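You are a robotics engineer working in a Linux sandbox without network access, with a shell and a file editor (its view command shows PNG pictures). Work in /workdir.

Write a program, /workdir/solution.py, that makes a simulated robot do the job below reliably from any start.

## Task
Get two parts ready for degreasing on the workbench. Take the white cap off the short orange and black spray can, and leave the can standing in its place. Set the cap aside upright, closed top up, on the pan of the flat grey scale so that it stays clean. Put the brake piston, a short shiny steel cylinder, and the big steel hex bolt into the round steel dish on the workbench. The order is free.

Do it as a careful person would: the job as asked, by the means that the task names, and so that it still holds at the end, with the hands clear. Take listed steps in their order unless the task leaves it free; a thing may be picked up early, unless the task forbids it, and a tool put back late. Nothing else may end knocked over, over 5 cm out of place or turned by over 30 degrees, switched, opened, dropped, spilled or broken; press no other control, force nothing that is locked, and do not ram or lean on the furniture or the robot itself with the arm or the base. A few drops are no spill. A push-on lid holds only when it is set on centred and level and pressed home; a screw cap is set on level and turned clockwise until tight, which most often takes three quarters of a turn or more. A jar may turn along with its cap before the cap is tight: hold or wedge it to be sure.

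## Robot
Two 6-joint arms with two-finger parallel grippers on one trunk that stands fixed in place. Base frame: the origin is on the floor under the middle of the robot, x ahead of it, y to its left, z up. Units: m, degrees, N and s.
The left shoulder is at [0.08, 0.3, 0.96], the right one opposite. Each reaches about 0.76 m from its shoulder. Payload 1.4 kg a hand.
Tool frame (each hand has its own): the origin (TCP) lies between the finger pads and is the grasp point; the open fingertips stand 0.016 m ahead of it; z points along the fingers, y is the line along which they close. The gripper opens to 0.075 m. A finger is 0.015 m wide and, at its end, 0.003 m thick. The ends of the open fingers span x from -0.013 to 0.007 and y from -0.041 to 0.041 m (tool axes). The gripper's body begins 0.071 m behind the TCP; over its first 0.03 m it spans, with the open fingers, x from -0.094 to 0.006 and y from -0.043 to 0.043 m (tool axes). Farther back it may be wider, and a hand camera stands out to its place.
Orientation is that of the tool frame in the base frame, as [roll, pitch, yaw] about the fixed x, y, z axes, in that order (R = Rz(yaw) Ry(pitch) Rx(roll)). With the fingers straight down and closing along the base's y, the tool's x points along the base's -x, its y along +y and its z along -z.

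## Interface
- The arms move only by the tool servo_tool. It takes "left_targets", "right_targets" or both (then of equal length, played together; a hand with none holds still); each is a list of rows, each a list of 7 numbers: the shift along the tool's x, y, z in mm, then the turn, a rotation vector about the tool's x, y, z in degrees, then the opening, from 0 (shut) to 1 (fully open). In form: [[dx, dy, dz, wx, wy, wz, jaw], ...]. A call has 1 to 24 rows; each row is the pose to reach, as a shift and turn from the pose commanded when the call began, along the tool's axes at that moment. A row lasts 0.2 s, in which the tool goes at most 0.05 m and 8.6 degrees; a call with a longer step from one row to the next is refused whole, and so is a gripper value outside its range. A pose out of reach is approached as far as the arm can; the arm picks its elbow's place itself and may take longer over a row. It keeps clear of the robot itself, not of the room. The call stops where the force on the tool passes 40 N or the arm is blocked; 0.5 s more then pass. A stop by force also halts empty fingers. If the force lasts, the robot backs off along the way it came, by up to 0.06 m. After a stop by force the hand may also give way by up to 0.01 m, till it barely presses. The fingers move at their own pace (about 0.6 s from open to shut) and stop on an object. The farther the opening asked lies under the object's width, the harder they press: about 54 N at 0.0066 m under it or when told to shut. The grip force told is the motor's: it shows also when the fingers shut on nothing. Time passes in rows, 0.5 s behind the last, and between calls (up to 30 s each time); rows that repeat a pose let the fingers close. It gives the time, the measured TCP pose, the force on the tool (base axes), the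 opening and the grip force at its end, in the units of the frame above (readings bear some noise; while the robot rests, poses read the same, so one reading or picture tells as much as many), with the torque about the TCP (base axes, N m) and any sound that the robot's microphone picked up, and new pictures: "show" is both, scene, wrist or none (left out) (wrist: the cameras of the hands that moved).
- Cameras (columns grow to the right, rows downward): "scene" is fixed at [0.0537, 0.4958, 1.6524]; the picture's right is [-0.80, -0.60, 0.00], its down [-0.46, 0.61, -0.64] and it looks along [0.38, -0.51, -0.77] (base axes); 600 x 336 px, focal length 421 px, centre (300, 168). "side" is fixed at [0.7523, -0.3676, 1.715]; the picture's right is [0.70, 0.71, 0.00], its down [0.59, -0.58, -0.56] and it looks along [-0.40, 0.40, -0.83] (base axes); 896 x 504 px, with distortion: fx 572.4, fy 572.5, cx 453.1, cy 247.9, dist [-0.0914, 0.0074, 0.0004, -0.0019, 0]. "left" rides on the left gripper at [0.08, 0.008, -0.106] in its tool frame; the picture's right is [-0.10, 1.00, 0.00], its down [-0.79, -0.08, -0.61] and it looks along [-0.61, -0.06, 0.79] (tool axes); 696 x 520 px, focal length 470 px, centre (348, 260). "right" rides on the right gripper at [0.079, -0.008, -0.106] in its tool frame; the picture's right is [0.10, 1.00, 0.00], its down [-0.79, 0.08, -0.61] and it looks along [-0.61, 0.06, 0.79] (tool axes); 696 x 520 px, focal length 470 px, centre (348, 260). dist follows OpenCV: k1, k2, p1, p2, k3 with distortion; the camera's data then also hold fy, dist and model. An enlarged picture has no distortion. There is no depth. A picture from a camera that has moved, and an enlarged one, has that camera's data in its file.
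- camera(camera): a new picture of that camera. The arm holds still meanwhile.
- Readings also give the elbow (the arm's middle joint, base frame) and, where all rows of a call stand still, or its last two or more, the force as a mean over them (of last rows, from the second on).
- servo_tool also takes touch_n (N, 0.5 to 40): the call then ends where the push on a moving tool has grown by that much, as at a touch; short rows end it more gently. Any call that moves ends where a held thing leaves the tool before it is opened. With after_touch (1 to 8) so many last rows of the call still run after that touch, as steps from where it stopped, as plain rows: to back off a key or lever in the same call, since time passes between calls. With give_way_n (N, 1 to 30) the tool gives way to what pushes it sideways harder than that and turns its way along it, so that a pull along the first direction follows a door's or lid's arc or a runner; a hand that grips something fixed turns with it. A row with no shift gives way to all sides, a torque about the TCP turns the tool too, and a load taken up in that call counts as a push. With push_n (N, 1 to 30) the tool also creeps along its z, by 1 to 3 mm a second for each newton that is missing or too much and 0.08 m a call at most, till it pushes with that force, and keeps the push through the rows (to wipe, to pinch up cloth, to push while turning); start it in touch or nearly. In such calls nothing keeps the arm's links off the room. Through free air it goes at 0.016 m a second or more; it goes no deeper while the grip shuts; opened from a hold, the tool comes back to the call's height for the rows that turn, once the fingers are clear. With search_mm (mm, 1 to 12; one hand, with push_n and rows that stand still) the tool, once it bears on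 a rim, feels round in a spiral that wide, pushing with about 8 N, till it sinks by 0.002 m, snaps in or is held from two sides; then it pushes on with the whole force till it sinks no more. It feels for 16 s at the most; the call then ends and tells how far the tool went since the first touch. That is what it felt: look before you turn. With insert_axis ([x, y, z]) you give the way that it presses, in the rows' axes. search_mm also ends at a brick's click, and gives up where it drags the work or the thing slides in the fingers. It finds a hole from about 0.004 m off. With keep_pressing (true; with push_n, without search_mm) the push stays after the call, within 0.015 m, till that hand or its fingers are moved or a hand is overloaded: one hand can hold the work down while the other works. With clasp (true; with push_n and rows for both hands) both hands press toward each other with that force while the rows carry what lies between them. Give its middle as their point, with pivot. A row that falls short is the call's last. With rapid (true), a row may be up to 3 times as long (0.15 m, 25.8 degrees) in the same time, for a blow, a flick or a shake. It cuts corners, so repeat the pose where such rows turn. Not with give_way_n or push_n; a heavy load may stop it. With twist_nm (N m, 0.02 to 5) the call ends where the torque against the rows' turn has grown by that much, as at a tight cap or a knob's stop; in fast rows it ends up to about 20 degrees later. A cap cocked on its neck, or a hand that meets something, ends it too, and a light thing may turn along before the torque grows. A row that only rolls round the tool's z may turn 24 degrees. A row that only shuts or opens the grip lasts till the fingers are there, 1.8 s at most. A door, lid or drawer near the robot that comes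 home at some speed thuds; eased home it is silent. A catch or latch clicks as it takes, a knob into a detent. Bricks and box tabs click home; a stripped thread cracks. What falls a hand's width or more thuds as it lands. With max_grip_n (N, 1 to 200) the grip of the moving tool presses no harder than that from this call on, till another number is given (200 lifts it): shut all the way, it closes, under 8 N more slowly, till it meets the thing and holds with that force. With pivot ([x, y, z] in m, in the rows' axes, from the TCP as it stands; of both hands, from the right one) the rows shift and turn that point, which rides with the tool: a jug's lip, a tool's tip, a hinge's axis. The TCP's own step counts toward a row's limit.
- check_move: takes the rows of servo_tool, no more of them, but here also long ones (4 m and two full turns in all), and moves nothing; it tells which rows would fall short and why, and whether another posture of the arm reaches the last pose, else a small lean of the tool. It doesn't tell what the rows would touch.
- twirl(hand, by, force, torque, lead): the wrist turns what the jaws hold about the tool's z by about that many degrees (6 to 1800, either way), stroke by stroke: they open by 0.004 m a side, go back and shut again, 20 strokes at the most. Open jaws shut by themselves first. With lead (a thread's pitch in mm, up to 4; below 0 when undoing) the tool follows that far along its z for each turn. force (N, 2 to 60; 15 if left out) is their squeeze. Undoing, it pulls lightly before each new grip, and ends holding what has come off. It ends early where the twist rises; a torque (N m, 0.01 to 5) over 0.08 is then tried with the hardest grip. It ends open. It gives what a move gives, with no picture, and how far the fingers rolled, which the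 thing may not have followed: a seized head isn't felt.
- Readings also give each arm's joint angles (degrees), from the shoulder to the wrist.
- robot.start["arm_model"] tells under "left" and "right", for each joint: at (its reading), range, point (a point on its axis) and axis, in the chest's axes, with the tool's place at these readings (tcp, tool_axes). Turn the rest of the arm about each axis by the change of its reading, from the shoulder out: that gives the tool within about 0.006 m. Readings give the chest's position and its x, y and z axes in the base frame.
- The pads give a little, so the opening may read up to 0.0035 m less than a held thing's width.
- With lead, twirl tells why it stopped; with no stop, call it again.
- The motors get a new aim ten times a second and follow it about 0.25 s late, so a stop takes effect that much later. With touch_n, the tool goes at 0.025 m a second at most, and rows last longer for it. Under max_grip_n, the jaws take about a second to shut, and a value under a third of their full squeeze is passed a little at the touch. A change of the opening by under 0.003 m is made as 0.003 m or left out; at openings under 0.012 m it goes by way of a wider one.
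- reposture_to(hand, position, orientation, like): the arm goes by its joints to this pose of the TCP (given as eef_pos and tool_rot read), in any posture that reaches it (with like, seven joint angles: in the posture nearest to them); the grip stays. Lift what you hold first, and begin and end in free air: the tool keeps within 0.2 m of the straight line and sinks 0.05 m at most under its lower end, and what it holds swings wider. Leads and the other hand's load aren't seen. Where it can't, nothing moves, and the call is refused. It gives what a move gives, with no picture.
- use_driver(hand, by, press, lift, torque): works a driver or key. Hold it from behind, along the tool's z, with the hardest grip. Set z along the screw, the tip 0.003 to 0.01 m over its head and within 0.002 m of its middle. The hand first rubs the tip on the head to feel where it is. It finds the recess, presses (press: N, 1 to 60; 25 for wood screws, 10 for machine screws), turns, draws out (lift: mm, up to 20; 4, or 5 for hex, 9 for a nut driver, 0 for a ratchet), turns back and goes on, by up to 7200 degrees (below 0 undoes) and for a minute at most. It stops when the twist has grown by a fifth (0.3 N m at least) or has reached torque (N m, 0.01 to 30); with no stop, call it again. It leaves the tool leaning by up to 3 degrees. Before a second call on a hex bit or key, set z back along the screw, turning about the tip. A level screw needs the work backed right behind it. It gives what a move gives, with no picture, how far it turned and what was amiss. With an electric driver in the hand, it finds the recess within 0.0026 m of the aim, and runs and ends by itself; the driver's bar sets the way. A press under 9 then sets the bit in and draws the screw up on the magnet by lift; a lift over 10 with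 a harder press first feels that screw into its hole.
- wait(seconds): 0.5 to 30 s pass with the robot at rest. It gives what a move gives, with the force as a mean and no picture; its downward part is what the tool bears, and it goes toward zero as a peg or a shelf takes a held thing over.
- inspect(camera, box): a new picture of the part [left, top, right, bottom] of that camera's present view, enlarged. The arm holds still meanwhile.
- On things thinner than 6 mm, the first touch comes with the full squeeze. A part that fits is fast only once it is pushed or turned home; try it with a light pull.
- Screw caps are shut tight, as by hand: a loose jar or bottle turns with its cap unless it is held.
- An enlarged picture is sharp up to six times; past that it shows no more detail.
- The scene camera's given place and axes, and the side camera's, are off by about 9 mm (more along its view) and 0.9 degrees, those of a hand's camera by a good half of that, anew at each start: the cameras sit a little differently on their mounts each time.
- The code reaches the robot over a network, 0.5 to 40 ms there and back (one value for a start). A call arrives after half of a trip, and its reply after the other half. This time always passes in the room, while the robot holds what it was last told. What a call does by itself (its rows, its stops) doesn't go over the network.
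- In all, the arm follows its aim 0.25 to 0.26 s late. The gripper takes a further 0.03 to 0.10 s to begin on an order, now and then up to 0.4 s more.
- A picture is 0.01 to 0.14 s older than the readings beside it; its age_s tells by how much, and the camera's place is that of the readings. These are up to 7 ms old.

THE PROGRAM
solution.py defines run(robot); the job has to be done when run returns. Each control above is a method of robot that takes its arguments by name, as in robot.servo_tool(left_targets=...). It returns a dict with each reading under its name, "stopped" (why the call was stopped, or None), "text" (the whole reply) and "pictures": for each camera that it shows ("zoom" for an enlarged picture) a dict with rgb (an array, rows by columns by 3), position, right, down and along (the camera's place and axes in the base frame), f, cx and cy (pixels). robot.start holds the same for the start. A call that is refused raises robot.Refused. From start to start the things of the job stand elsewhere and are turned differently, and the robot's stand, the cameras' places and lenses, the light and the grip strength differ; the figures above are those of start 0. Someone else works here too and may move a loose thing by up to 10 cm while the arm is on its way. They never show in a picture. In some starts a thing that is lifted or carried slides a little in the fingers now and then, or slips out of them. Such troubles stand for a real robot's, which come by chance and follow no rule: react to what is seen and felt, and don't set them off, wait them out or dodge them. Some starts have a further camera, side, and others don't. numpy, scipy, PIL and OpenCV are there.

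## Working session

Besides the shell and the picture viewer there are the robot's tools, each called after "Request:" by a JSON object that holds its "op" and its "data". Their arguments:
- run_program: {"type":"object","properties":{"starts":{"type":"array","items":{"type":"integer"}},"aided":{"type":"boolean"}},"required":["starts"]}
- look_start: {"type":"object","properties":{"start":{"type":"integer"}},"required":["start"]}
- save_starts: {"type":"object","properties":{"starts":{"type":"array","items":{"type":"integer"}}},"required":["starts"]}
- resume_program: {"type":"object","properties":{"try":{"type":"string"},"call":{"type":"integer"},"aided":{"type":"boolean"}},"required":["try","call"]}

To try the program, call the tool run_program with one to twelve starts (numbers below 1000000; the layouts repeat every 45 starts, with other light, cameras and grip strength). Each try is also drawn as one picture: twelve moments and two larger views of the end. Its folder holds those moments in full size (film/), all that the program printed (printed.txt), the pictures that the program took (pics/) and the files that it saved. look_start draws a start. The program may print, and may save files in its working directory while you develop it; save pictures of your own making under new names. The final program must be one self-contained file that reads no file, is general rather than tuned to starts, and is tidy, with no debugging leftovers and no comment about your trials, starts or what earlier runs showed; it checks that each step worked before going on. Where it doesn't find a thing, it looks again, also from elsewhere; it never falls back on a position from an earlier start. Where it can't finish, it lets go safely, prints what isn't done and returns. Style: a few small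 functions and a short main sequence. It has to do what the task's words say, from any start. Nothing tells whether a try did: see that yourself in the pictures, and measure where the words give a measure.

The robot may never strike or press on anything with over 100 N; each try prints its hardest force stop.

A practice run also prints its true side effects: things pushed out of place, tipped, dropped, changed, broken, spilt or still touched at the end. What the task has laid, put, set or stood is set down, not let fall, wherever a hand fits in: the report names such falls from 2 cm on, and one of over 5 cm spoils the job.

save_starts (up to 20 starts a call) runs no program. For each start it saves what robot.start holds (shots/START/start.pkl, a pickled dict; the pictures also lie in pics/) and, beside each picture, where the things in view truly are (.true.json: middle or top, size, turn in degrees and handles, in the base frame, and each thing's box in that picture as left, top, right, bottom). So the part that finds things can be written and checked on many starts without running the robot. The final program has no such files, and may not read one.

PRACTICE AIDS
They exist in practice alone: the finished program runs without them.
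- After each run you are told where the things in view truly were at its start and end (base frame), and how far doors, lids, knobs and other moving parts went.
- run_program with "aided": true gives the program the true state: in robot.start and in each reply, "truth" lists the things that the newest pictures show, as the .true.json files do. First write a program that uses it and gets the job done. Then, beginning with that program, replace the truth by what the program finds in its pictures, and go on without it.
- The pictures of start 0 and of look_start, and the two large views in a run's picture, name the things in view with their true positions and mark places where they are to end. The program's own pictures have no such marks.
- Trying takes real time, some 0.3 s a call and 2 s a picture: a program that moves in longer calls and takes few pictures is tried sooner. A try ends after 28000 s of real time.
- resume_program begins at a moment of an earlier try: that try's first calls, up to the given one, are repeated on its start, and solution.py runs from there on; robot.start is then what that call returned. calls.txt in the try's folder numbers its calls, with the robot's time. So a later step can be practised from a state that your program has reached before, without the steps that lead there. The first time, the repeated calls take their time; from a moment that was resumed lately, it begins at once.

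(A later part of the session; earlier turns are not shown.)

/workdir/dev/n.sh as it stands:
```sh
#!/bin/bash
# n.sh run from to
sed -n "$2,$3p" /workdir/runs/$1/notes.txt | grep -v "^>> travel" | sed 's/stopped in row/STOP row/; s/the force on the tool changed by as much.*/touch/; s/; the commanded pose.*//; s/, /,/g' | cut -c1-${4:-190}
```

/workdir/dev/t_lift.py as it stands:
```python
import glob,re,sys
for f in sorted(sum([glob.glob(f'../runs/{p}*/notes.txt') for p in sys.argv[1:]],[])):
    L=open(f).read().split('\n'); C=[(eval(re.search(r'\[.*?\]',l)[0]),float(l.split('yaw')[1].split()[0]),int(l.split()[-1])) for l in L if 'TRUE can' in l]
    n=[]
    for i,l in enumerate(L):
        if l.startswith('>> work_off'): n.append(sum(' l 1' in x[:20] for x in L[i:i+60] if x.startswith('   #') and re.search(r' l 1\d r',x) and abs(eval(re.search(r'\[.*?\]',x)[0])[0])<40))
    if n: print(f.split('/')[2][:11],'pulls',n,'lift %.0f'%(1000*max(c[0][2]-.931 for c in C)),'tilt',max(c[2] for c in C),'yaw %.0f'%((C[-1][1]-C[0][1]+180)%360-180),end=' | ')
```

Request:
{"op": "run_program", "data": {"starts": [100,93,102,103,104,105], "aided": true}}

```text
start 100: the program ran to its end; ended at 376 s after 264 calls; force stops 0; side effects: none; picture: runs/043_start100/film.png
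truly, at the start (base frame, m): small capped brake cleaner can middle [0.49, 0.118, 0.931], turned -4.0 degrees; lid middle [0.49, 0.118, 1.003], turned -4.0 degrees; scale pan top [0.57, 0.25, 0.883], turned -90.0 degrees; brake piston middle [0.627, -0.032, 0.865], turned -37.0 degrees; steel parts dish middle [0.532, -0.215, 0.871], turned 147.0 degrees; M10 hex bolt middle [0.744, -0.132, 0.858], turned 96.0 degrees; scale tare key middle [0.47, 0.197, 0.879], slid to -0.0 (shut 0.0, open 0.002); parts scale middle [0.545, 0.25, 0.866], turned -90.0 degrees; sponge middle [0.73, -0.305, 0.866]; brake cleaner can middle [0.72, 0.265, 0.996], turned -90.0 degrees; copper paste tin middle [0.725, 0.16, 0.863], turned -90.0 degrees; left workbench drawer middle [0.725, 0.289, 0.724], slid to 0.0 (shut 0.0, open 0.685); middle workbench drawer middle [0.725, -0.15, 0.724], slid to 0.0 (shut 0.0, open 0.685); brake disc middle [0.77, -0.47, 0.852], turned -90.0 degrees; bench can spray button middle [0.72, 0.265, 1.153], slid to -0.0 (shut 0.0, open 0.003); red workshop rag middle [0.8, 0.454, 0.855], its own corners [[0.67, 0.579, 0.853], [0.672, 0.332, 0.855], [0.929, 0.333, 0.853], [0.93, 0.58, 0.854]], 97% lying open
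truly, at the end (base frame, m): small capped brake cleaner can middle [0.49, 0.117, 0.931], turned -3.0 degrees; lid middle [0.572, 0.249, 0.906], turned 13.0 degrees; scale pan top [0.57, 0.25, 0.883], turned -90.0 degrees; brake piston middle [0.563, -0.219, 0.879], turned -87.0 degrees; steel parts dish middle [0.532, -0.215, 0.871], turned 147.0 degrees; M10 hex bolt middle [0.525, -0.215, 0.872], turned 91.0 degrees; scale tare key middle [0.47, 0.197, 0.879], slid to -0.0 (shut 0.0, open 0.002); parts scale middle [0.545, 0.25, 0.866], turned -90.0 degrees
truly, parts that move: scale tare key slides from 0 (shut) to 2 (open) mm: -0 at the start, -0 to -0 on the way, -0 at the end; left workbench drawer slides from 0 (shut) to 685 (open) mm: 0 at the start, 0 to 0 on the way, 0 at the end; middle workbench drawer slides from 0 (shut) to 685 (open) mm: 0 at the start, 0 to 0 on the way, 0 at the end; bench can spray button slides from 0 (shut) to 3 (open) mm: -0 at the start, -0 to -0 on the way, -0 at the end; bath timer dial turns from 0 (shut) to 90 (open) degrees: 0 at the start, 0 to 0 on the way, 0 at the end; bronze bush slides from 0 (shut) to 26 (open) mm: 0 at the start, 0 to 0 on the way, 0 at the end
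Starting over: the right hand was stopped: stopped in row 6 (right hand): the held thing left the tool; the commanded pose is now the measured one

start 93: the program ran to its end; ended at 337 s after 240 calls; force stops 0; side effects: none; picture: runs/043_start93/film.png
truly, at the start (base frame, m): small capped brake cleaner can middle [0.6, -0.024, 0.931], turned 122.0 degrees; lid middle [0.6, -0.024, 1.003], turned 122.0 degrees; scale pan top [0.52, 0.25, 0.883], turned -90.0 degrees; brake piston middle [0.394, 0.023, 0.865], turned 83.0 degrees; steel parts dish middle [0.52, -0.265, 0.871], turned -1.0 degrees; M10 hex bolt middle [0.649, -0.207, 0.858], turned -84.0 degrees; scale tare key middle [0.42, 0.197, 0.879], slid to -0.0 (shut 0.0, open 0.002); parts scale middle [0.495, 0.25, 0.866], turned -90.0 degrees; sponge middle [0.68, -0.305, 0.866]; middle workbench drawer middle [0.675, -0.15, 0.724], slid to 0.0 (shut 0.0, open 0.685); brake disc middle [0.72, -0.47, 0.852], turned -90.0 degrees; wire brush middle [0.775, -0.21, 0.87], turned -90.0 degrees; brake cleaner can middle [0.67, 0.265, 0.996], turned -90.0 degrees; copper paste tin middle [0.675, 0.16, 0.863], turned -90.0 degrees; left workbench drawer middle [0.675, 0.289, 0.724], slid to 0.0 (shut 0.0, open 0.685)
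truly, at the end (base frame, m): small capped brake cleaner can middle [0.593, -0.026, 0.931], turned 125.0 degrees; lid middle [0.515, 0.247, 0.906], turned 111.0 degrees; scale pan top [0.52, 0.25, 0.883], turned -90.0 degrees; brake piston middle [0.489, -0.259, 0.879], turned 45.0 degrees; steel parts dish middle [0.52, -0.265, 0.871], turned -1.0 degrees; M10 hex bolt middle [0.539, -0.27, 0.872], turned 75.0 degrees; scale tare key middle [0.42, 0.197, 0.879], slid to -0.0 (shut 0.0, open 0.002); parts scale middle [0.495, 0.25, 0.866], turned -90.0 degrees
truly, parts that move: scale tare key slides from 0 (shut) to 2 (open) mm: -0 at the start, -0 to -0 on the way, -0 at the end; middle workbench drawer slides from 0 (shut) to 685 (open) mm: 0 at the start, 0 to 0 on the way, 0 at the end; left workbench drawer slides from 0 (shut) to 685 (open) mm: 0 at the start, 0 to 0 on the way, 0 at the end; bench can spray button slides from 0 (shut) to 3 (open) mm: -0 at the start, -0 to -0 on the way, -0 at the end; bath timer dial turns from 0 (shut) to 90 (open) degrees: 0 at the start, 0 to 0 on the way, 0 at the end
Starting over: the fingers shut beside the piston

start 102: the program ran to its end; ended at 257 s after 197 calls; force stops 1, the hardest at 40 N; side effects: none; picture: runs/043_start102/film.png
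truly, at the start (base frame, m): small capped brake cleaner can middle [0.538, -0.069, 0.931], turned -6.0 degrees; lid middle [0.538, -0.069, 1.003], turned -6.0 degrees; scale pan top [0.47, 0.25, 0.883], turned -90.0 degrees; brake piston middle [0.356, -0.107, 0.865], turned 59.0 degrees; steel parts dish middle [0.456, -0.247, 0.871], turned -27.0 degrees; M10 hex bolt middle [0.653, -0.146, 0.858], turned -24.0 degrees; scale tare key middle [0.37, 0.197, 0.879], slid to -0.0 (shut 0.0, open 0.002); parts scale middle [0.445, 0.25, 0.866], turned -90.0 degrees; sponge middle [0.63, -0.305, 0.866]; brake cleaner can middle [0.62, 0.265, 0.996], turned -90.0 degrees; copper paste tin middle [0.625, 0.16, 0.863], turned -90.0 degrees; left workbench drawer middle [0.625, 0.289, 0.724], slid to 0.0 (shut 0.0, open 0.685); middle workbench drawer middle [0.625, -0.15, 0.724], slid to 0.0 (shut 0.0, open 0.685); brake disc middle [0.67, -0.47, 0.852], turned -90.0 degrees; bench can spray button middle [0.62, 0.265, 1.153], slid to -0.0 (shut 0.0, open 0.003); wire brush middle [0.725, -0.21, 0.87], turned -90.0 degrees
truly, at the end (base frame, m): small capped brake cleaner can middle [0.513, -0.085, 0.931], turned -2.0 degrees; lid middle [0.468, 0.244, 0.906], turned 26.0 degrees; scale pan top [0.47, 0.25, 0.883], turned -90.0 degrees; brake piston middle [0.426, -0.244, 0.879], turned 22.0 degrees; steel parts dish middle [0.456, -0.247, 0.871], turned -27.0 degrees; M10 hex bolt middle [0.474, -0.261, 0.872], turned 78.0 degrees; scale tare key middle [0.37, 0.197, 0.879], slid to -0.0 (shut 0.0, open 0.002); parts scale middle [0.445, 0.25, 0.866], turned -90.0 degrees; brake cleaner can middle [0.62, 0.265, 0.996], turned -90.0 degrees; bench can spray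 button middle [0.62, 0.265, 1.153], slid to -0.0 (shut 0.0, open 0.003); sponge middle [0.63, -0.305, 0.866]
truly, parts that move: scale tare key slides from 0 (shut) to 2 (open) mm: -0 at the start, -0 to -0 on the way, -0 at the end; left workbench drawer slides from 0 (shut) to 685 (open) mm: 0 at the start, 0 to 0 on the way, 0 at the end; middle workbench drawer slides from 0 (shut) to 685 (open) mm: 0 at the start, 0 to 0 on the way, 0 at the end; bench can spray button slides from 0 (shut) to 3 (open) mm: -0 at the start, -0 to -0 on the way, -0 at the end; bath timer dial turns from 0 (shut) to 90 (open) degrees: 0 at the start, 0 to 0 on the way, 0 at the end

start 103: the program ran to its end; ended at 258 s after 191 calls; force stops 0; side effects: none; picture: runs/043_start103/film.png
truly, at the start (base frame, m): small capped brake cleaner can middle [0.554, 0.058, 0.931], turned 80.0 degrees; lid middle [0.554, 0.058, 1.003], turned 80.0 degrees; scale pan top [0.52, 0.2, 0.883], turned -90.0 degrees; brake piston middle [0.482, -0.05, 0.865], turned -81.0 degrees; steel parts dish middle [0.441, -0.287, 0.871], turned -149.0 degrees; M10 hex bolt middle [0.635, -0.132, 0.858], turned -159.0 degrees; scale tare key middle [0.42, 0.147, 0.879], slid to -0.0 (shut 0.0, open 0.002); parts scale middle [0.495, 0.2, 0.866], turned -90.0 degrees; sponge middle [0.68, -0.355, 0.866]; brake cleaner can middle [0.67, 0.215, 0.996], turned -90.0 degrees; left workbench drawer middle [0.675, 0.239, 0.724], slid to 0.0 (shut 0.0, open 0.685); middle workbench drawer middle [0.675, -0.2, 0.724], slid to 0.0 (shut 0.0, open 0.685); copper paste tin middle [0.675, 0.11, 0.863], turned -90.0 degrees
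truly, at the end (base frame, m): small capped brake cleaner can middle [0.553, 0.056, 0.931], turned 81.0 degrees; lid middle [0.52, 0.197, 0.906], turned 106.0 degrees; scale pan top [0.52, 0.2, 0.883], turned -90.0 degrees; brake piston middle [0.428, -0.261, 0.879], turned -172.0 degrees; steel parts dish middle [0.441, -0.287, 0.871], turned -149.0 degrees; M10 hex bolt middle [0.451, -0.303, 0.872], turned -154.0 degrees; scale tare key middle [0.42, 0.147, 0.879], slid to -0.0 (shut 0.0, open 0.002); parts scale middle [0.495, 0.2, 0.866], turned -90.0 degrees
truly, parts that move: scale tare key slides from 0 (shut) to 2 (open) mm: -0 at the start, -0 to -0 on the way, -0 at the end; left workbench drawer slides from 0 (shut) to 685 (open) mm: 0 at the start, 0 to 0 on the way, 0 at the end; middle workbench drawer slides from 0 (shut) to 685 (open) mm: 0 at the start, 0 to 0 on the way, 0 at the end; bench can spray button slides from 0 (shut) to 3 (open) mm: -0 at the start, -0 to -0 on the way, -0 at the end; right workbench drawer slides from 0 (shut) to 685 (open) mm: 0 at the start, 0 to 0 on the way, 0 at the end; bronze bush slides from 0 (shut) to 26 (open) mm: 0 at the start, 0 to 0 on the way, 0 at the end

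start 104: the program ran to its end; ended at 473 s after 266 calls; force stops 0; side effects: none; picture: runs/043_start104/film.png
truly, at the start (base frame, m): small capped brake cleaner can middle [0.441, -0.065, 0.931], turned 22.0 degrees; lid middle [0.441, -0.065, 1.003], turned 22.0 degrees; scale pan top [0.47, 0.2, 0.883], turned -90.0 degrees; brake piston middle [0.408, 0.025, 0.865], turned -178.0 degrees; steel parts dish middle [0.424, -0.305, 0.871], turned 128.0 degrees; M10 hex bolt middle [0.631, -0.271, 0.858], turned -11.0 degrees; scale tare key middle [0.37, 0.147, 0.879], slid to -0.0 (shut 0.0, open 0.002); parts scale middle [0.445, 0.2, 0.866], turned -90.0 degrees; sponge middle [0.63, -0.355, 0.866]; wire brush middle [0.725, -0.26, 0.87], turned -90.0 degrees; brake cleaner can middle [0.62, 0.215, 0.996], turned -90.0 degrees; brake disc middle [0.67, -0.52, 0.852], turned -90.0 degrees; left workbench drawer middle [0.625, 0.239, 0.724], slid to 0.0 (shut 0.0, open 0.685); copper paste tin middle [0.625, 0.11, 0.863], turned -90.0 degrees; spanner middle [0.68, -0.03, 0.854], turned -90.0 degrees; float bowl middle [0.8, -0.328, 0.867], turned -80.0 degrees
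truly, at the end (base frame, m): small capped brake cleaner can middle [0.435, -0.077, 0.931], turned 21.0 degrees; lid middle [0.471, 0.193, 0.906], turned 72.0 degrees; scale pan top [0.47, 0.2, 0.883], turned -90.0 degrees; brake piston middle [0.451, -0.296, 0.879], turned -137.0 degrees; steel parts dish middle [0.424, -0.305, 0.871], turned 129.0 degrees; M10 hex bolt middle [0.406, -0.314, 0.872], turned -71.0 degrees; scale tare key middle [0.37, 0.147, 0.879], slid to -0.0 (shut 0.0, open 0.002); parts scale middle [0.445, 0.2, 0.866], turned -90.0 degrees; brake cleaner can middle [0.62, 0.215, 0.996], turned -90.0 degrees; bench can spray button middle [0.62, 0.215, 1.153], slid to -0.0 (shut 0.0, open 0.003); sponge middle [0.63, -0.355, 0.866]
truly, parts that move: scale tare key slides from 0 (shut) to 2 (open) mm: -0 at the start, -0 to -0 on the way, -0 at the end; left workbench drawer slides from 0 (shut) to 685 (open) mm: 0 at the start, 0 to 0 on the way, 0 at the end; bench can spray button slides from 0 (shut) to 3 (open) mm: -0 at the start, -0 to -0 on the way, -0 at the end; middle workbench drawer slides from 0 (shut) to 685 (open) mm: 0 at the start, 0 to 0 on the way, 0 at the end; bronze bush slides from 0 (shut) to 26 (open) mm: 0 at the start, 0 to 0 on the way, 0 at the end; bath timer dial turns from 0 (shut) to 90 (open) degrees: 0 at the start, 0 to 0 on the way, 0 at the end
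Starting over: the bolt is not to be found

start 105: the program ran to its end; ended at 252 s after 192 calls; force stops 0; side effects: none; picture: runs/043_start105/film.png
truly, at the start (base frame, m): small capped brake cleaner can middle [0.554, 0.055, 0.931], turned -109.0 degrees; lid middle [0.554, 0.055, 1.003], turned -109.0 degrees; scale pan top [0.52, 0.3, 0.883], turned -90.0 degrees; brake piston middle [0.395, -0.011, 0.865], turned -69.0 degrees; steel parts dish middle [0.511, -0.255, 0.871], turned 165.0 degrees; M10 hex bolt middle [0.586, -0.027, 0.858], turned -147.0 degrees; scale tare key middle [0.42, 0.247, 0.879], slid to -0.0 (shut 0.0, open 0.002); parts scale middle [0.495, 0.3, 0.866], turned -90.0 degrees; sponge middle [0.68, -0.255, 0.866]; brake disc middle [0.72, -0.42, 0.852], turned -90.0 degrees; middle workbench drawer middle [0.675, -0.1, 0.724], slid to 0.0 (shut 0.0, open 0.685); brake cleaner can middle [0.67, 0.315, 0.996], turned -90.0 degrees; copper paste tin middle [0.675, 0.21, 0.863], turned -90.0 degrees; wire brush middle [0.775, -0.16, 0.87], turned -90.0 degrees; left workbench drawer middle [0.675, 0.339, 0.724], slid to 0.0 (shut 0.0, open 0.685); measuring jug middle [0.68, -0.62, 0.922], turned -90.0 degrees
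truly, at the end (base frame, m): small capped brake cleaner can middle [0.551, 0.053, 0.931], turned -108.0 degrees; lid middle [0.515, 0.308, 0.906], turned -88.0 degrees; scale pan top [0.52, 0.3, 0.883], turned -90.0 degrees; brake piston middle [0.481, -0.246, 0.879], turned -136.0 degrees; steel parts dish middle [0.511, -0.255, 0.871], turned 165.0 degrees; M10 hex bolt middle [0.529, -0.263, 0.872], turned -116.0 degrees; scale tare key middle [0.42, 0.247, 0.879], slid to -0.0 (shut 0.0, open 0.002); parts scale middle [0.495, 0.3, 0.866], turned -90.0 degrees; brake cleaner can middle [0.67, 0.315, 0.996], turned -90.0 degrees
truly, parts that move: scale tare key slides from 0 (shut) to 2 (open) mm: -0 at the start, -0 to -0 on the way, -0 at the end; middle workbench drawer slides from 0 (shut) to 685 (open) mm: 0 at the start, 0 to 0 on the way, 0 at the end; left workbench drawer slides from 0 (shut) to 685 (open) mm: 0 at the start, 0 to 0 on the way, 0 at the end; bench can spray button slides from 0 (shut) to 3 (open) mm: -0 at the start, -0 to -0 on the way, -0 at the end; right workbench drawer slides from 0 (shut) to 685 (open) mm: 0 at the start, 0 to 0 on the way, 0 at the end
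```

```bash
cd /workdir/dev; python sm.py 043; python t_lift.py 043
```

```text
043_start100 || S ca.73 ta.70 sc.77 di.81 sp.74 ti.84 caC.59 caP.17 ca.34 piD.32 pi.70 boD.22 bo.43 | PISTON pick0.8 l.75 deli1.0 L79 STOP L81 in travel the right hand was stopped: stopped in row 6 (right hand): the held t L81 STOP || S ca.75 ta.71 sc.76 di.79 sp.72 ti.84 caC.59 caP.17 ca.30 piD.26 pi.71 boD.22 bo.43 | PISTON pick0.8 l.72 deli1.0 l.95 | BOLT pick-0.6 drag0.3 DRAG l.47 l.47 pick0.2 l.56 deli0.7 l.14 LOOK:boD.48 | CAP pull1.0 deli1.0 l.69 || S ca.73 ta.69 sc.70 di.79 sp.74 ti.82 caC.23 caP.76 piD.71 boD.36 #264
043_start102 || S ca.74 ta.61 sc.73 di.84 sp.79 ti.89 caC.72 piD.33 pi.77 boD.17 bo.42 | PISTON pick0.9 l.63 deli1.0 l.85 | BOLT pick0.5 l.38 deli1.0 l.30 | CAP pull0.4 L159 STOP deli1.0 l.56 || S ca.70 ta.64 sc.72 di.84 sp.80 ti.90 caC.28 caP.84 piD.73 boD.47 #197
043_start103 || S ca.60 ta.47 sc.78 di.81 sp.70 ti.82 caC.62 piD.47 pi.77 boD.25 bo.51 | PISTON pick0.9 l.68 deli1.0 l.86 | BOLT pick0.8 l.59 deli1.0 l.27 | CAP pull0.8 deli1.0 l.52 || S ca.65 ta.51 sc.73 di.85 sp.75 ti.71 caC.25 caP.78 piD.83 boD.48 #191
043_start104 || S ca.64 ta.47 sc.78 di.84 sp.77 ti.87 caC.63 piD.42 pi.79 boD.20 bo.34 PEER peer0.7 PEER peer0.7 l.06 boD.20 bo.27 PEER peer0.7 PEER peer0.7 l.03 boD.20 bo.25 PEER peer0.7 PEER peer0.7 l.13 | PISTON pick0.8 l.64 deli1.0 l.74 | BOLT L137 in fetch the bolt is not to be found || S ca.71 ta.46 sc.83 di.84 sp.74 ti.88 caC.65 piD.80 boD.22 bo.31 PEER peer0.7 PEER peer0.7 l.20 boD.22 bo.30 PEER peer0.7 PEER peer0.7 l.46 | BOLT pick0.3 l.31 deli0.8 | CAP pull0.8 deli1.0 l.54 || S ca.70 ta.49 sc.71 di.81 sp.77 ti.87 caC.27 caP.84 piD.81 boD.41 #266
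043_start105 || S ca.68 ta.57 sc.81 di.82 sp.83 ti.85 caC.71 piD.32 pi.76 boD.24 bo.49 | PISTON pick0.9 l.75 deli1.0 l.80 | BOLT pick0.6 l.49 deli1.0 l.06 LOOK:boD.48 | CAP pull0.8 deli1.0 l.68 || S ca.70 ta.67 sc.72 di.84 sp.77 ti.87 caC.26 caP.83 piD.86 boD.45 #192
043_start93 || S ca.62 ta.60 sc.83 di.83 sp.76 ti.86 caC.66 piD.32 pi.77 boD.21 bo.50 | PISTON pick0.9 l.78 L70 in fetch the fingers shut beside the piston || S ca.67 ta.52 sc.83 di.83 sp.66 ti.87 caC.68 piD.38 pi.82 boD.22 bo.49 | PISTON pick0.9 l.71 deli1.1 l.81 | BOLT pick0.3 l.24 deli1.0 l.09 LOOK:boD.34 | CAP pull0.5 deli1.0 l.68 || S ca.64 ta.51 sc.77 di.87 sp.75 ti.86 caC.26 caP.83 piD.80 boD.43 #240
043_start10 pulls [4] lift 1 tilt 2 yaw 1 | 043_start10 pulls [5] lift 56 tilt 17 yaw 4 | 043_start10 pulls [3] lift 2 tilt 4 yaw 1 | 043_start10 pulls [2] lift 4 tilt 9 yaw -1 | 043_start10 pulls [2] lift 2 tilt 5 yaw 1 | 043_start93 pulls [2] lift 2 tilt 4 yaw 2 | 
```

```bash
cd /workdir/dev; ./n.sh 043_start102 128 260 190
```

```text
   #91 123.6 r 8 r [-40.5,3.7,-44.1,0.0,-0.0,-0.0,0.3]  -> (0.4731 -0.2569 0.9267) F (-4.2 0.8 -1.8) w 0.0224  
refine (bolt (0.2992 [0.4726,-0.2604,0.864,0.1133]) moved [0.1,-2.7,0.0,113.3] sight 1.0) [93 0.1s]
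>> fetch  cap
   #94 128.4 r 20 r [35.0,235.8,-153.4,50.8,11.5,72.6,0.3]  -> (0.2237 -0.33 1.0402) F (0.3 0.9 0.6) w 0.0224  
refine (can (0.7372 [0.5332,-0.0637,0.85,0.0]) moved [0.2,0.2,0.0,0.0] sight 1.0) [95 0.0s]
refine (dish (0.8037 [0.4522,-0.2441,0.85,0.0]) moved [-1.2,6.5,0.0,0.0] sight 1.0) [96 0.0s]
refine (scale (0.7538 [0.4634,0.2589,0.85,-0.0016]) moved [0.0,0.3,0.0,2.4] sight 0.6417) [97 0.0s]
plan (plan_pull [33.6691,84.3883,0.0973,-83.7947,65.8509,0.07,0.0442] [0.42,2.48,8.43,0.63,0.43,1.28,4.83,0.87]) [97 11.1s]
   #98 141.1 r 2 r [0.0,0.0,0.0,0.0,0.0,0.0,1.0]  -> (0.2225 -0.3295 1.04) F (-0.5 -1.0 0.0) w 0.0746  
>> close_in  right [33.6691,84.3883,0.0973] 0.07
   #99 144.4 r 14 r [-176.1,268.4,109.9,-31.6,-34.6,-32.1,1.0]  -> (0.4764 -0.1118 1.0157) F (1.1 -0.6 0.6) w 0.0746  
refine (? (0.6046 [0.5387,-0.0591,0.8507,0.0]) moved [5.5,4.5,0.7,0.0] sight 0.9167) [100 0.1s]
   #101 146.5 r 6 r [3.9,1.9,43.3,-0.6,-7.7,-0.6,1.0]  -> (0.5073 -0.088 0.9955) F (-0.3 -1.0 3.7) w 0.0746  
   #102 147.2 r 1 r [4.4,-1.1,-1.1,0.3,0.4,0.5,1.0]  -> (0.5047 -0.0894 0.99) F (1.4 1.1 1.3) w 0.0746  
   #103 147.9 r 1 r [-1.8,-1.2,-0.3,0.2,0.1,0.0,1.0]  -> (0.5054 -0.0902 0.9902) F (0.7 0.1 0.0) w 0.0746  
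refine (? (0.6875 [0.5382,-0.0622,0.8509,0.0]) moved [-0.5,-3.1,0.1,0.0] sight 0.95) [104 0.1s]
   #105 149.5 r 5 r [15.3,-3.3,30.6,-0.1,-7.0,0.0,1.0]  -> (0.5272 -0.0796 0.9681) F (-0.1 -0.5 2.1) w 0.0746  
   #106 150.2 r 1 r [3.2,0.4,-0.0,-0.2,-0.2,0.2,1.0]  -> (0.5267 -0.0794 0.9653) F (0.5 0.9 2.2) w 0.0746  
refine (? (0.7386 [0.5341,-0.0651,0.847,0.0]) moved [-4.1,-2.9,-3.9,0.0] sight 1.0) [107 0.1s]
   #108 151.9 r 5 r [22.6,-1.0,22.0,-0.3,-5.9,0.1,1.0]  -> (0.5405 -0.0713 0.9381) F (1.4 0.9 4.7) w 0.0746  
refine (? (0.6931 [0.5336,-0.0656,0.8477,0.0]) moved [-0.5,-0.6,0.7,0.0] sight 0.8833) [109 0.1s]
   #110 152.7 r 1 r [-0.7,0.5,-0.6,0.0,0.3,-0.2,1.0]  -> (0.54 -0.0717 0.9374) F (-0.6 0.0 -1.4) w 0.0746  
   #111 154.3 r 2 r [0.0,0.0,0.0,0.0,0.0,0.0,0.0] {'max_grip_n': 200} -> (0.5399 -0.0714 0.9372) F (-0.4 0.2 1.5) w 0.0653  
   #112 156.3 r 7 r [5.7,28.1,-33.5,0.0,0.0,-0.1,0.0]  -> (0.5018 -0.0693 0.9374) F (5.8 1.7 0.3) w 0.0653  
      TRUE can [0.501,-0.068,0.931] yaw -7.0 tilt 1
      TRUE cap [0.5,-0.068,1.003] yaw -7.0 tilt 1
   #113 157.1 r 1 r [1.0,5.5,-3.2,-0.9,0.5,0.3,0.0]  -> (0.4954 -0.0669 0.9374) F (2.7 1.3 -0.1) w 0.0653  
      TRUE can [0.495,-0.066,0.931] yaw -6.0 tilt 0
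      TRUE cap [0.494,-0.065,1.003] yaw -6.0 tilt 0
   #114 159.0 r 7 r [44.5,-1.5,5.8,-0.0,-0.0,-0.0,0.0]  -> (0.4971 -0.066 0.9428) F (2.2 0.7 0.9) w 0.0653 STOP row 7 (right hand): the force on the tool passed its limit at 40 N (the readin
      TRUE can [0.496,-0.064,0.938] yaw -6.0 tilt 3
      TRUE cap [0.492,-0.065,1.009] yaw -6.0 tilt 3
>> close_in  left [-83.7947,65.8509]
   #115 163.9 l 22 r [-190.8,-365.3,81.9,70.3,-31.0,65.8,1.0]  -> (0.4834 0.0072 1.0481) F (-4.8 1.9 -1.5) w 0.0749  (stops so far: 1,the hardest at 40 N)
refine (? (0.4544 [0.4881,-0.0676,0.8582,0.0]) moved [-1.2,-9.2,8.1,0.0] sight 0.8167) [116 0.1s]
   #117 165.6 l 5 r [-11.3,-0.1,32.4,0.4,-0.2,0.5,1.0]  -> (0.4868 -0.0269 1.0481) F (-7.7 2.1 -3.3) w 0.0749  (stops so far: 1,the hardest at 40 N)
refine (? (0.5089 [0.4866,-0.0589,0.8546,0.0]) moved [-1.6,8.6,-3.7,0.0] sight 0.7333) [118 0.1s]
   #119 166.8 l 3 r [9.7,-0.1,18.4,-0.2,0.6,-0.5,1.0]  -> (0.489 -0.0417 1.0379) F (-0.6 1.5 1.5) w 0.0749  (stops so far: 1,the hardest at 40 N)
   #120 167.5 l 1 r [5.9,-1.2,0.7,0.2,0.5,-0.5,1.0]  -> (0.4877 -0.0411 1.0298) F (3.0 -1.2 1.6) w 0.0749  (stops so far: 1,the hardest at 40 N)
refine (? (0.3956 [0.4863,-0.0649,0.8577,0.0]) moved [-0.4,-6.1,3.1,0.0] sight 0.8167) [121 0.1s]
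   #122 168.8 l 3 r [-6.4,-0.1,23.5,-0.2,-0.1,0.2,1.0]  -> (0.4871 -0.0632 1.0244) F (-5.3 4.1 -2.1) w 0.0749  (stops so far: 1,the hardest at 40 N)
   #123 169.5 l 1 r [-2.8,2.3,1.2,0.1,-0.2,0.2,1.0]  -> (0.4914 -0.0654 1.026) F (-6.7 3.8 -2.5) w 0.0749  (stops so far: 1,the hardest at 40 N)
   #124 170.2 l 1 r [-0.3,-1.7,-0.6,0.1,-0.0,-0.2,1.0]  -> (0.4909 -0.0659 1.0263) F (0.2 1.7 -0.1) w 0.0749  (stops so far: 1,the hardest at 40 N)
   #125 170.9 l 1 r [0.1,-1.2,-0.9,0.1,0.1,-0.2,1.0]  -> (0.4909 -0.0656 1.0263) F (2.4 -0.2 2.1) w 0.0749  (stops so far: 1,the hardest at 40 N)
   #126 171.6 l 1 r [0.0,-1.2,-0.6,0.1,0.1,-0.1,1.0]  -> (0.4897 -0.0652 1.0251) F (-1.3 0.7 0.2) w 0.0749  (stops so far: 1,the hardest at 40 N)
refine (? (0.4718 [0.4894,-0.0603,0.8577,0.0]) moved [3.0,4.5,0.0,0.0] sight 0.7667) [127 0.1s]
   #128 172.4 l 1 r [0.3,3.4,-4.6,-0.2,-0.2,0.1,1.0]  -> (0.4908 -0.0627 1.0248) F (5.7 -2.5 1.0) w 0.0749  (stops so far: 1,the hardest at 40 N)
   #129 173.1 l 1 r [-0.9,2.1,-2.5,-0.1,-0.2,0.3,1.0]  -> (0.4924 -0.06 1.0246) F (-1.0 -0.8 -0.3) w 0.0749  (stops so far: 1,the hardest at 40 N)
   #130 174.3 l 2 r [0.0,0.0,0.0,0.0,0.0,0.0,0.0] {'max_grip_n': 45} -> (0.4923 -0.0599 1.025) F (2.0 -0.8 0.7) w 0.0646  (stops so far: 1,the hardest at 40 N)
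>> work_off 
   #131 177.0 l 11 r [-22.4,-0.1,-9.0,-10.9,0.1,-4.7,0.0]  -> (0.4903 -0.0607 1.0261) F (6.3 -1.4 -4.4) w 0.0646  (stops so far: 1,the hardest at 40 N)
      TRUE can [0.494,-0.061,0.937] yaw -5.0 tilt 3
      TRUE cap [0.491,-0.063,1.009] yaw 4.0 tilt 3
   #132 179.7 l 11 r [-23.4,-0.9,-11.3,10.6,-0.1,5.1,0.0]  -> (0.4937 -0.0536 1.039) F (-8.6 1.6 -8.9) w 0.0646  (stops so far: 1,the hardest at 40 N)
      TRUE can [0.494,-0.058,0.949] yaw -6.0 tilt 1
      TRUE cap [0.493,-0.058,1.021] yaw -2.0 tilt 1
   #133 182.9 l 11 r [-21.3,-1.0,-11.3,-10.3,-0.3,-5.7,0.0]  -> (0.4912 -0.0518 1.0522) F (3.3 -1.3 -6.2) w 0.0646  (stops so far: 1,the hardest at 40 N)
      TRUE can [0.489,-0.056,0.962] yaw -3.0 tilt 1
      TRUE cap [0.491,-0.055,1.034] yaw 8.0 tilt 1
   #134 185.6 l 11 r [-22.7,-2.5,-12.4,10.3,0.7,5.7,0.0]  -> (0.4954 -0.0494 1.0772) F (-8.2 1.5 -12.1) w 0.0646  (stops so far: 1,the hardest at 40 N)
      TRUE can [0.494,-0.056,0.987] yaw -5.0 tilt 1
      TRUE cap [0.494,-0.055,1.059] yaw 0.0 tilt 1
   #135 188.3 l 11 r [-20.9,-1.6,-11.9,-10.1,-0.5,-6.0,0.0]  -> (0.4904 -0.0514 1.144) F (7.1 -1.9 4.6) w 0.0646  (heard: pop stops so far: 1,the hardest at 40 N)
      TRUE can [0.487,-0.059,0.947] yaw -5.0 tilt 9
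      TRUE cap [0.492,-0.057,1.128] yaw 9.0 tilt 8
   #136 190.6 l 9 r [49.2,7.8,-7.9,9.9,-0.4,5.9,0.0]  -> (0.4852 -0.0258 1.1113) F (4.1 -2.7 3.3) w 0.0646  (stops so far: 1,the hardest at 40 N)
      TRUE cap [0.485,-0.033,1.095] yaw -3.0 tilt 10
>> deliver  cap
refine (can (0.4574 [0.484,-0.045,0.85,0.0]) moved [-5.4,13.4,0.0,0.0] sight 0.8182) [137 0.0s]
refine (dish (0.7509 [0.4524,-0.245,0.85,0.0]) moved [0.1,-1.0,0.0,0.0] sight 1.0) [138 0.0s]
refine (scale (0.6359 [0.4639,0.2579,0.85,-0.004]) moved [0.5,-1.1,0.0,-2.5] sight 0.3223) [139 0.0s]
plan (deliver [-48.1382,-0.0,0.0] [0.99,1.23,1.0]) [139 2.2s]
   #140 195.9 l 12 r [232.4,9.5,-204.0,-27.1,-0.1,-11.6,0.0]  -> (0.4676 0.2507 0.9661) F (7.8 1.1 0.6) w 0.0646  (stops so far: 1,the hardest at 40 N)
      TRUE cap [0.469,0.246,0.951] yaw 26.0 tilt 9
   #141 196.6 l 1 r [-6.8,-0.5,-3.2,-0.6,-0.6,0.8,0.0]  -> (0.4675 0.2496 0.9727) F (7.1 3.1 0.4) w 0.0646  (stops so far: 1,the hardest at 40 N)
      TRUE cap [0.469,0.246,0.958] yaw 26.0 tilt 10
refine (scale (0.7293 [0.463,0.2545,0.85,0.0272]) moved [-1.0,-3.5,0.0,31.1] sight 0.5522) [143 0.0s]
   #144 198.0 l 3 r [26.4,-2.0,12.1,0.2,0.1,-0.0,0.0]  -> (0.4681 0.249 0.952) F (-0.6 1.5 2.7) w 0.0646  (stops so far: 1,the hardest at 40 N)
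      TRUE cap [0.47,0.247,0.938] yaw 27.0 tilt 11
   #145 198.7 l 1 r [7.6,-2.6,3.4,0.7,0.8,-1.1,0.0]  -> (0.4662 0.2479 0.9441) F (-3.7 -0.7 -0.1) w 0.0646  (stops so far: 1,the hardest at 40 N)
      TRUE cap [0.468,0.246,0.93] yaw 27.0 tilt 10
refine (scale (0.6796 [0.4633,0.2554,0.85,0.0152]) moved [0.3,0.9,0.0,-12.0] sight 0.5649) [146 0.0s]
>> set_down left
   #147 199.9 l 3 r [15.9,-0.1,7.0,0.2,0.2,0.2,0.0]  -> (0.465 0.2475 0.9262) F (-2.8 -0.7 0.3) w 0.0646  (stops so far: 1,the hardest at 40 N)
      TRUE cap [0.467,0.245,0.913] yaw 26.0 tilt 9
   #148 201.5 l 2 r [0.0,0.0,0.0,0.0,0.0,0.0,1.0]  -> (0.465 0.2481 0.9265) F (1.3 0.8 0.1) w 0.0749  (stops so far: 1,the hardest at 40 N)
      TRUE cap [0.468,0.244,0.906] yaw 26.0 tilt 0
   #149 203.6 l 8 r [-55.3,-0.8,-23.0,0.0,-0.0,0.0,1.0]  -> (0.464 0.2472 0.9757) F (-1.7 0.0 -3.3) w 0.0749  (stops so far: 1,the hardest at 40 N)
refine (cap (0.5616 [0.4645,0.2518,0.883,0.0]) moved [1.5,-2.7,0.0,0.0] sight 1.3179) [151 0.0s]
>> put_back right 0
   #152 204.5 r 1 r [-5.6,0.2,-0.2,0.0,-0.0,0.0,0.0]  -> (0.4941 -0.0615 0.9419) F (2.0 2.3 -4.6) w 0.0653  (stops so far: 1,the hardest at 40 N)
   #153 206.4 r 7 r [-3.7,-33.7,32.3,0.8,4.6,0.3,0.0]  -> (0.5347 -0.0767 0.9334) F (-4.3 -1.8 -1.3) w 0.0653  (stops so far: 1,the hardest at 40 N)
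      TRUE can [0.528,-0.075,0.937] yaw -8.0 tilt 17
   #154 207.5 r 3 r [-10.4,2.1,5.5,-0.7,-2.5,-0.5,0.0]  -> (0.5379 -0.074 0.9333) F (-3.3 -0.7 -0.6) w 0.0653  (stops so far: 1,the hardest at 40 N)
      TRUE can [0.532,-0.074,0.937] yaw -7.0 tilt 16
   #155 208.6 r 2 r [-9.8,1.5,1.5,-0.3,-1.8,-0.0,0.0]  -> (0.5386 -0.0717 0.9365) F (2.1 -0.4 -2.8) w 0.0653  (stops so far: 1,the hardest at 40 N)
      TRUE can [0.533,-0.073,0.939] yaw -7.0 tilt 16
   #156 209.5 r 2 r [-6.4,-0.2,0.3,-0.0,-1.3,-0.0,0.0]  -> (0.5405 -0.0721 0.9405) F (-0.9 0.4 -1.9) w 0.0653  (stops so far: 1,the hardest at 40 N)
      TRUE can [0.534,-0.072,0.943] yaw -7.0 tilt 15
>> back_out right 0.07
   #157 210.6 r 2 r [0.0,0.0,0.0,0.0,0.0,0.0,1.0]  -> (0.545 -0.0703 0.957) F (-1.6 -0.5 -2.1) w 0.0749  (stops so far: 1,the hardest at 40 N)
      TRUE can [0.513,-0.085,0.931] yaw -2.0 tilt 0
   #158 212.3 r 6 r [9.6,0.7,-11.3,-0.0,6.0,0.8,1.0]  -> (0.5379 -0.0738 0.9571) F (0.1 -0.2 -2.5) w 0.0749  (stops so far: 1,the hardest at 40 N)
   #159 213.7 r 4 r [2.8,-0.0,-11.0,0.3,3.7,-0.0,1.0]  -> (0.5296 -0.0786 0.9587) F (2.3 1.6 -1.3) w 0.0749  (stops so far: 1,the hardest at 40 N)
   #160 214.8 r 3 r [-3.0,-0.3,-9.7,0.4,2.5,0.1,1.0]  -> (0.5206 -0.084 0.9599) F (0.3 -0.1 -3.6) w 0.0749  (stops so far: 1,the hardest at 40 N)
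   #161 215.9 r 3 r [-12.4,-0.4,-12.8,0.1,2.2,0.0,1.0]  -> (0.5138 -0.0906 0.9753) F (2.0 1.0 -3.0) w 0.0749  (stops so far: 1,the hardest at 40 N)
   #162 218.4 r 10 r [-29.2,2.2,-49.9,0.2,11.3,-0.3,1.0]  -> (0.4799 -0.1108 1.0174) F (-0.4 0.1 -2.9) w 0.0749  (stops so far: 1,the hardest at 40 N)
   #163 219.3 l 2 r [0.0,0.0,0.0,0.0,0.0,0.0,1.0]  -> (0.4647 0.2474 0.9772) F (0.3 -0.3 -1.7) w 0.0749  (stops so far: 1,the hardest at 40 N)
   #164 220.2 r 2 r [0.0,0.0,0.0,0.0,0.0,0.0,1.0]  -> (0.48 -0.1108 1.0176) F (0.5 -0.2 -1.7) w 0.0749  (stops so far: 1,the hardest at 40 N)
>> survey 
   #165 224.1 l 17 r [22.4,-158.7,-201.7,-47.6,35.0,-46.2,1.0]  -> (0.2276 0.3192 1.0413) F (0.7 0.8 -0.8) w 0.0749  (stops so far: 1,the hardest at 40 N)
   #166 227.6 r 14 r [140.2,-45.2,-305.8,31.6,36.3,32.2,1.0]  -> (0.2219 -0.3286 1.0376) F (-1.9 -0.7 -4.1) w 0.0749  (stops so far: 1,the hardest at 40 N)
   #176 229.8 l 8 r [-56.5,-125.0,57.0,10.2,16.9,30.9,1.0]  -> (0.3222 0.2095 1.0217) F (-3.1 1.2 -3.1) w 0.0749  (stops so far: 1,the hardest at 40 N)
   #178 232.2 l 9 r [3.4,-118.9,-14.4,9.1,-7.1,36.0,1.0]  -> (0.2705 0.1019 1.0374) F (1.4 -0.9 1.0) w 0.0749  (stops so far: 1,the hardest at 40 N)
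   #180 235.3 l 13 r [-1.6,66.3,-25.8,-17.3,-1.3,-54.4,1.0]  -> (0.3249 0.139 1.0622) F (-3.0 2.5 -3.8) w 0.0749  (stops so far: 1,the hardest at 40 N)
   #182 237.2 l 7 r [-32.9,129.2,6.1,8.4,-1.7,26.9,1.0]  -> (0.3642 0.2664 1.0585) F (1.3 -0.2 0.6) w 0.0749  (stops so far: 1,the hardest at 40 N)
   #184 239.0 l 6 r [53.6,-129.6,5.3,-0.2,-5.6,-0.8,1.0]  -> (0.2549 0.1815 1.041) F (1.5 0.1 0.1) w 0.0749  (stops so far: 1,the hardest at 40 N)
   #186 241.3 l 9 r [84.6,103.0,-43.5,-17.4,-1.5,-36.3,1.0]  -> (0.2289 0.3177 1.0414) F (0.6 -1.4 2.4) w 0.0749  (stops so far: 1,the hardest at 40 N)
tour (left 10 [-1.1,-0.0,-0.2,0.3,-2.5,-0.3]) [186 3.1s]
   #187 246.1 r 7 r [-66.6,115.3,52.4,-4.4,19.4,-22.5,1.0]  -> (0.3224 -0.2348 1.018) F (-3.4 -1.5 -2.9) w 0.0749  (stops so far: 1,the hardest at 40 N)
```

```bash
cd /workdir/dev; grep -E "bolt|peer" ../runs/043_start104/notes.txt | head -40 | cut -c1-170;  ./n.sh 043_start93 60 72 190; python t_ov1.py bolt 043_start104,0 043_start104,1
```

```text
      TRUE bolt [0.631, -0.271, 0.858] yaw -11.0 tilt 0
search (bolt 11 (0.204 [0.3893, -0.2848, 0.864, 5.326])) [37 4.7s]
search (bolt 11 (0.3382 [0.5966, 0.0983, 0.85, 1.975])) [37 32.4s]
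>> peer  right [0.5966, 0.0983, 0.85, 1.975] -35
plan (peer [-25.7187, 48.9423, 0.1363] [0.99, 0.98, 0.98, 5.22, 0.66, 0.94]) [37 0.4s]
>> peer  right [0.5966, 0.0983, 0.85, 1.975] 35
plan (peer [-16.0061, 45.9535, 0.128] [0.94, 0.97, 0.95, 4.48, 0.68, 0.66]) [39 0.7s]
refine (bolt (0.0552 [0.5913, 0.0954, 0.85, 2.1183]) moved [-5.3, -2.9, 0.0, 143.3] sight 1.9333) [41 0.2s]
search (bolt 11 (0.204 [0.3893, -0.2848, 0.864, 5.326])) [42 3.4s]
search (bolt 11 (0.2719 [0.5887, 0.1096, 0.85, 4.6571])) [42 39.8s]
>> peer  right [0.5887, 0.1096, 0.85, 4.6571] -35
plan (peer [-21.2962, 47.5519, 0.1328] [1.06, 0.99, 0.98, 5.26, 0.67, 0.91]) [42 0.7s]
>> peer  right [0.5887, 0.1096, 0.85, 4.6571] 35
plan (peer [-14.1755, 45.7135, 0.1286] [0.99, 0.98, 0.99, 4.78, 0.68, 0.67]) [44 0.6s]
refine (bolt (0.0253 [0.5899, 0.1149, 0.85, 4.8338]) moved [1.1, 5.2, 0.0, 176.6] sight 1.7333) [46 0.2s]
search (bolt 11 (0.204 [0.3893, -0.2848, 0.864, 5.326])) [47 4.8s]
search (bolt 11 (0.2541 [0.439, -0.1011, 0.85, 3.1088])) [47 41.5s]
>> peer  right [0.439, -0.1011, 0.85, 3.1088] -35
plan (peer [-28.7104, 48.2705, 0.1349] [0.98, 2.19, 0.99, 13.08, 0.66, 0.96]) [47 0.6s]
>> peer  right [0.439, -0.1011, 0.85, 3.1088] 35
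plan (peer [38.1432, 40.0896, 0.1173] [0.98, 2.07, 0.99, 9.6, 0.71, 0.98]) [49 0.6s]
refine (bolt (0.1342 [0.4387, -0.1004, 0.85, 2.9988]) moved [-0.4, 0.7, 0.0, -110.1] sight 2.0) [51 0.2s]
>> fetch  bolt
!! TROUBLE in fetch the bolt is not to be found
search (bolt 11 (0.2162 [0.4212, -0.3164, 0.864, 2.2738])) [115 2.8s]
search (bolt 11 (0.3092 [0.4388, -0.1064, 0.85, 3.0222])) [115 39.2s]
>> peer  right [0.4388, -0.1064, 0.85, 3.0222] -35
plan (peer [-27.7664, 47.5102, 0.1329] [0.98, 2.19, 0.99, 12.96, 0.67, 0.95]) [115 0.7s]
>> peer  right [0.4388, -0.1064, 0.85, 3.0222] 35
plan (peer [37.7584, 39.5962, 0.1164] [0.99, 2.08, 0.98, 9.64, 0.71, 0.98]) [117 0.5s]
refine (bolt (0.2039 [0.4369, -0.1047, 0.85, 2.8288]) moved [-2.0, 1.7, 0.0, -193.4] sight 2.0) [119 0.1s]
search (bolt 11 (0.2162 [0.4212, -0.3164, 0.864, 2.2738])) [120 5.2s]
search (bolt 11 (0.3037 [0.6297, -0.2851, 0.85, -0.1433])) [120 38.6s]
>> peer  right [0.6297, -0.2851, 0.85, -0.1433] -35
plan (peer [-29.5251, 33.0821, 0.107] [1.59, 0.99, 0.98, 1.09, 0.73, 0.96]) [120 0.7s]
>> peer  right [0.6297, -0.2851, 0.85, -0.1433] 35
plan (peer [29.5111, 32.7962, 0.1069] [1.52, 1.06, 0.99, 1.0, 0.73, 0.96]) [122 0.4s]
refine (bolt (0.4611 [0.6311, -0.2875, 0.85, -0.2067]) moved [1.3, -2.5, 0.0, -63.4] sight 2.0) [124 0.1s]
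>> fetch  bolt
refine (bolt (0.3124 [0.6292, -0.2851, 0.85, -0.1667]) moved [-2.0, 2.4, 0.0, 40.0] sight 1.1265) [132 0.1s]
   #42 71.3 r 17 r [-53.6,374.4,131.7,-19.5,7.4,-53.5,0.9]  -> (0.386 0.019 0.9451) F (-3.9 -4.4 -1.1) w 0.064  
refine (piston (0.7826 [0.4002,0.0258,0.85,0.0]) moved [0.0,-2.3,0.0,0.0] sight 1.9998) [44 0.0s]
   #45 73.2 r 5 r [4.1,3.2,54.0,0.6,-0.2,-0.5,0.9]  -> (0.3949 0.0329 0.8974) F (0.6 -0.4 1.0) w 0.064  
      TRUE piston [0.411,-0.04,0.865] yaw 84.0 tilt 0
   #46 74.1 r 1 r [6.0,-0.8,3.7,0.2,0.6,0.2,0.9]  -> (0.3902 0.0281 0.8851) F (-3.2 -5.3 0.2) w 0.064  
   #47 74.9 r 1 r [-4.0,-1.3,-6.1,0.1,-0.6,0.1,0.9]  -> (0.3915 0.0283 0.888) F (-2.9 -3.8 -2.7) w 0.064  
   #48 76.0 r 3 r [1.3,0.3,15.8,-0.1,-0.4,0.1,0.9]  -> (0.3955 0.0328 0.8817) F (-1.5 -3.1 0.8) w 0.064  
   #49 76.9 r 2 r [5.6,-0.1,7.9,-0.1,1.2,0.1,0.9]  -> (0.3942 0.0306 0.8719) F (-5.0 -5.6 -1.1) w 0.064  
   #50 78.6 r 2 r [0.0,0.0,0.0,0.0,0.0,0.0,0.0] {'max_grip_n': 200} -> (0.3942 0.0302 0.8709) F (-1.5 -1.0 0.8) w 0.0  
!! TROUBLE in fetch the fingers shut beside the piston
   #51 79.5 l 2 r [0.0,0.0,0.0,0.0,0.0,0.0,1.0]  -> (0.2171 0.3291 1.0404) F (-0.1 -0.3 0.3) w 0.075  
   #52 81.0 r 4 r [-14.7,-1.6,-47.7,0.0,0.0,0.0,0.0]  -> (0.3929 0.0287 0.9091) F (-5.3 -4.6 -2.2) w 0.0  
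[ 0.62 -0.28  0.85 -0.19]
043_start104,0 0.21 [ 0.62 -0.28  0.85 -0.17] parts [0.4  0.58 0.69 0.52 0.75 0.7  0.58] sight [0.9 1.  1.  1.1 0.6 1.  0.6]
   view 2 [0.5  0.53 0.77 0.63 0.78 0.82 0.51] w 0.37
   view 3 [0.37 0.83 0.62 0.75 0.   0.84 0.  ] w 0.20
   view 1 [0.35 0.4  0.82 0.05 0.   0.14 0.5 ] w 0.16
   view 0 [0.43 0.48 0.53 0.8  0.78 0.9  0.78] w 0.15
[ 0.63 -0.29  0.85 -0.19]
043_start104,1 0.29 [ 0.63 -0.28  0.85 -0.14] parts [0.45 0.6  0.63 0.67 0.76 0.83 0.66] sight [0.9 0.9 0.9 0.6 0.9 0.8 0.6]
   view 2 [0.55 0.57 0.69 0.75 0.76 0.86 0.  ] w 0.35
   view 5 [0.35 0.63 0.56 0.63 0.69 0.75 0.56] w 0.34
   view 0 [0.45 0.51 0.64 0.76 0.82 0.91 0.79] w 0.15
   view 7 [0.41 0.86 0.69 0.44 0.94 0.91 0.88] w 0.07
```

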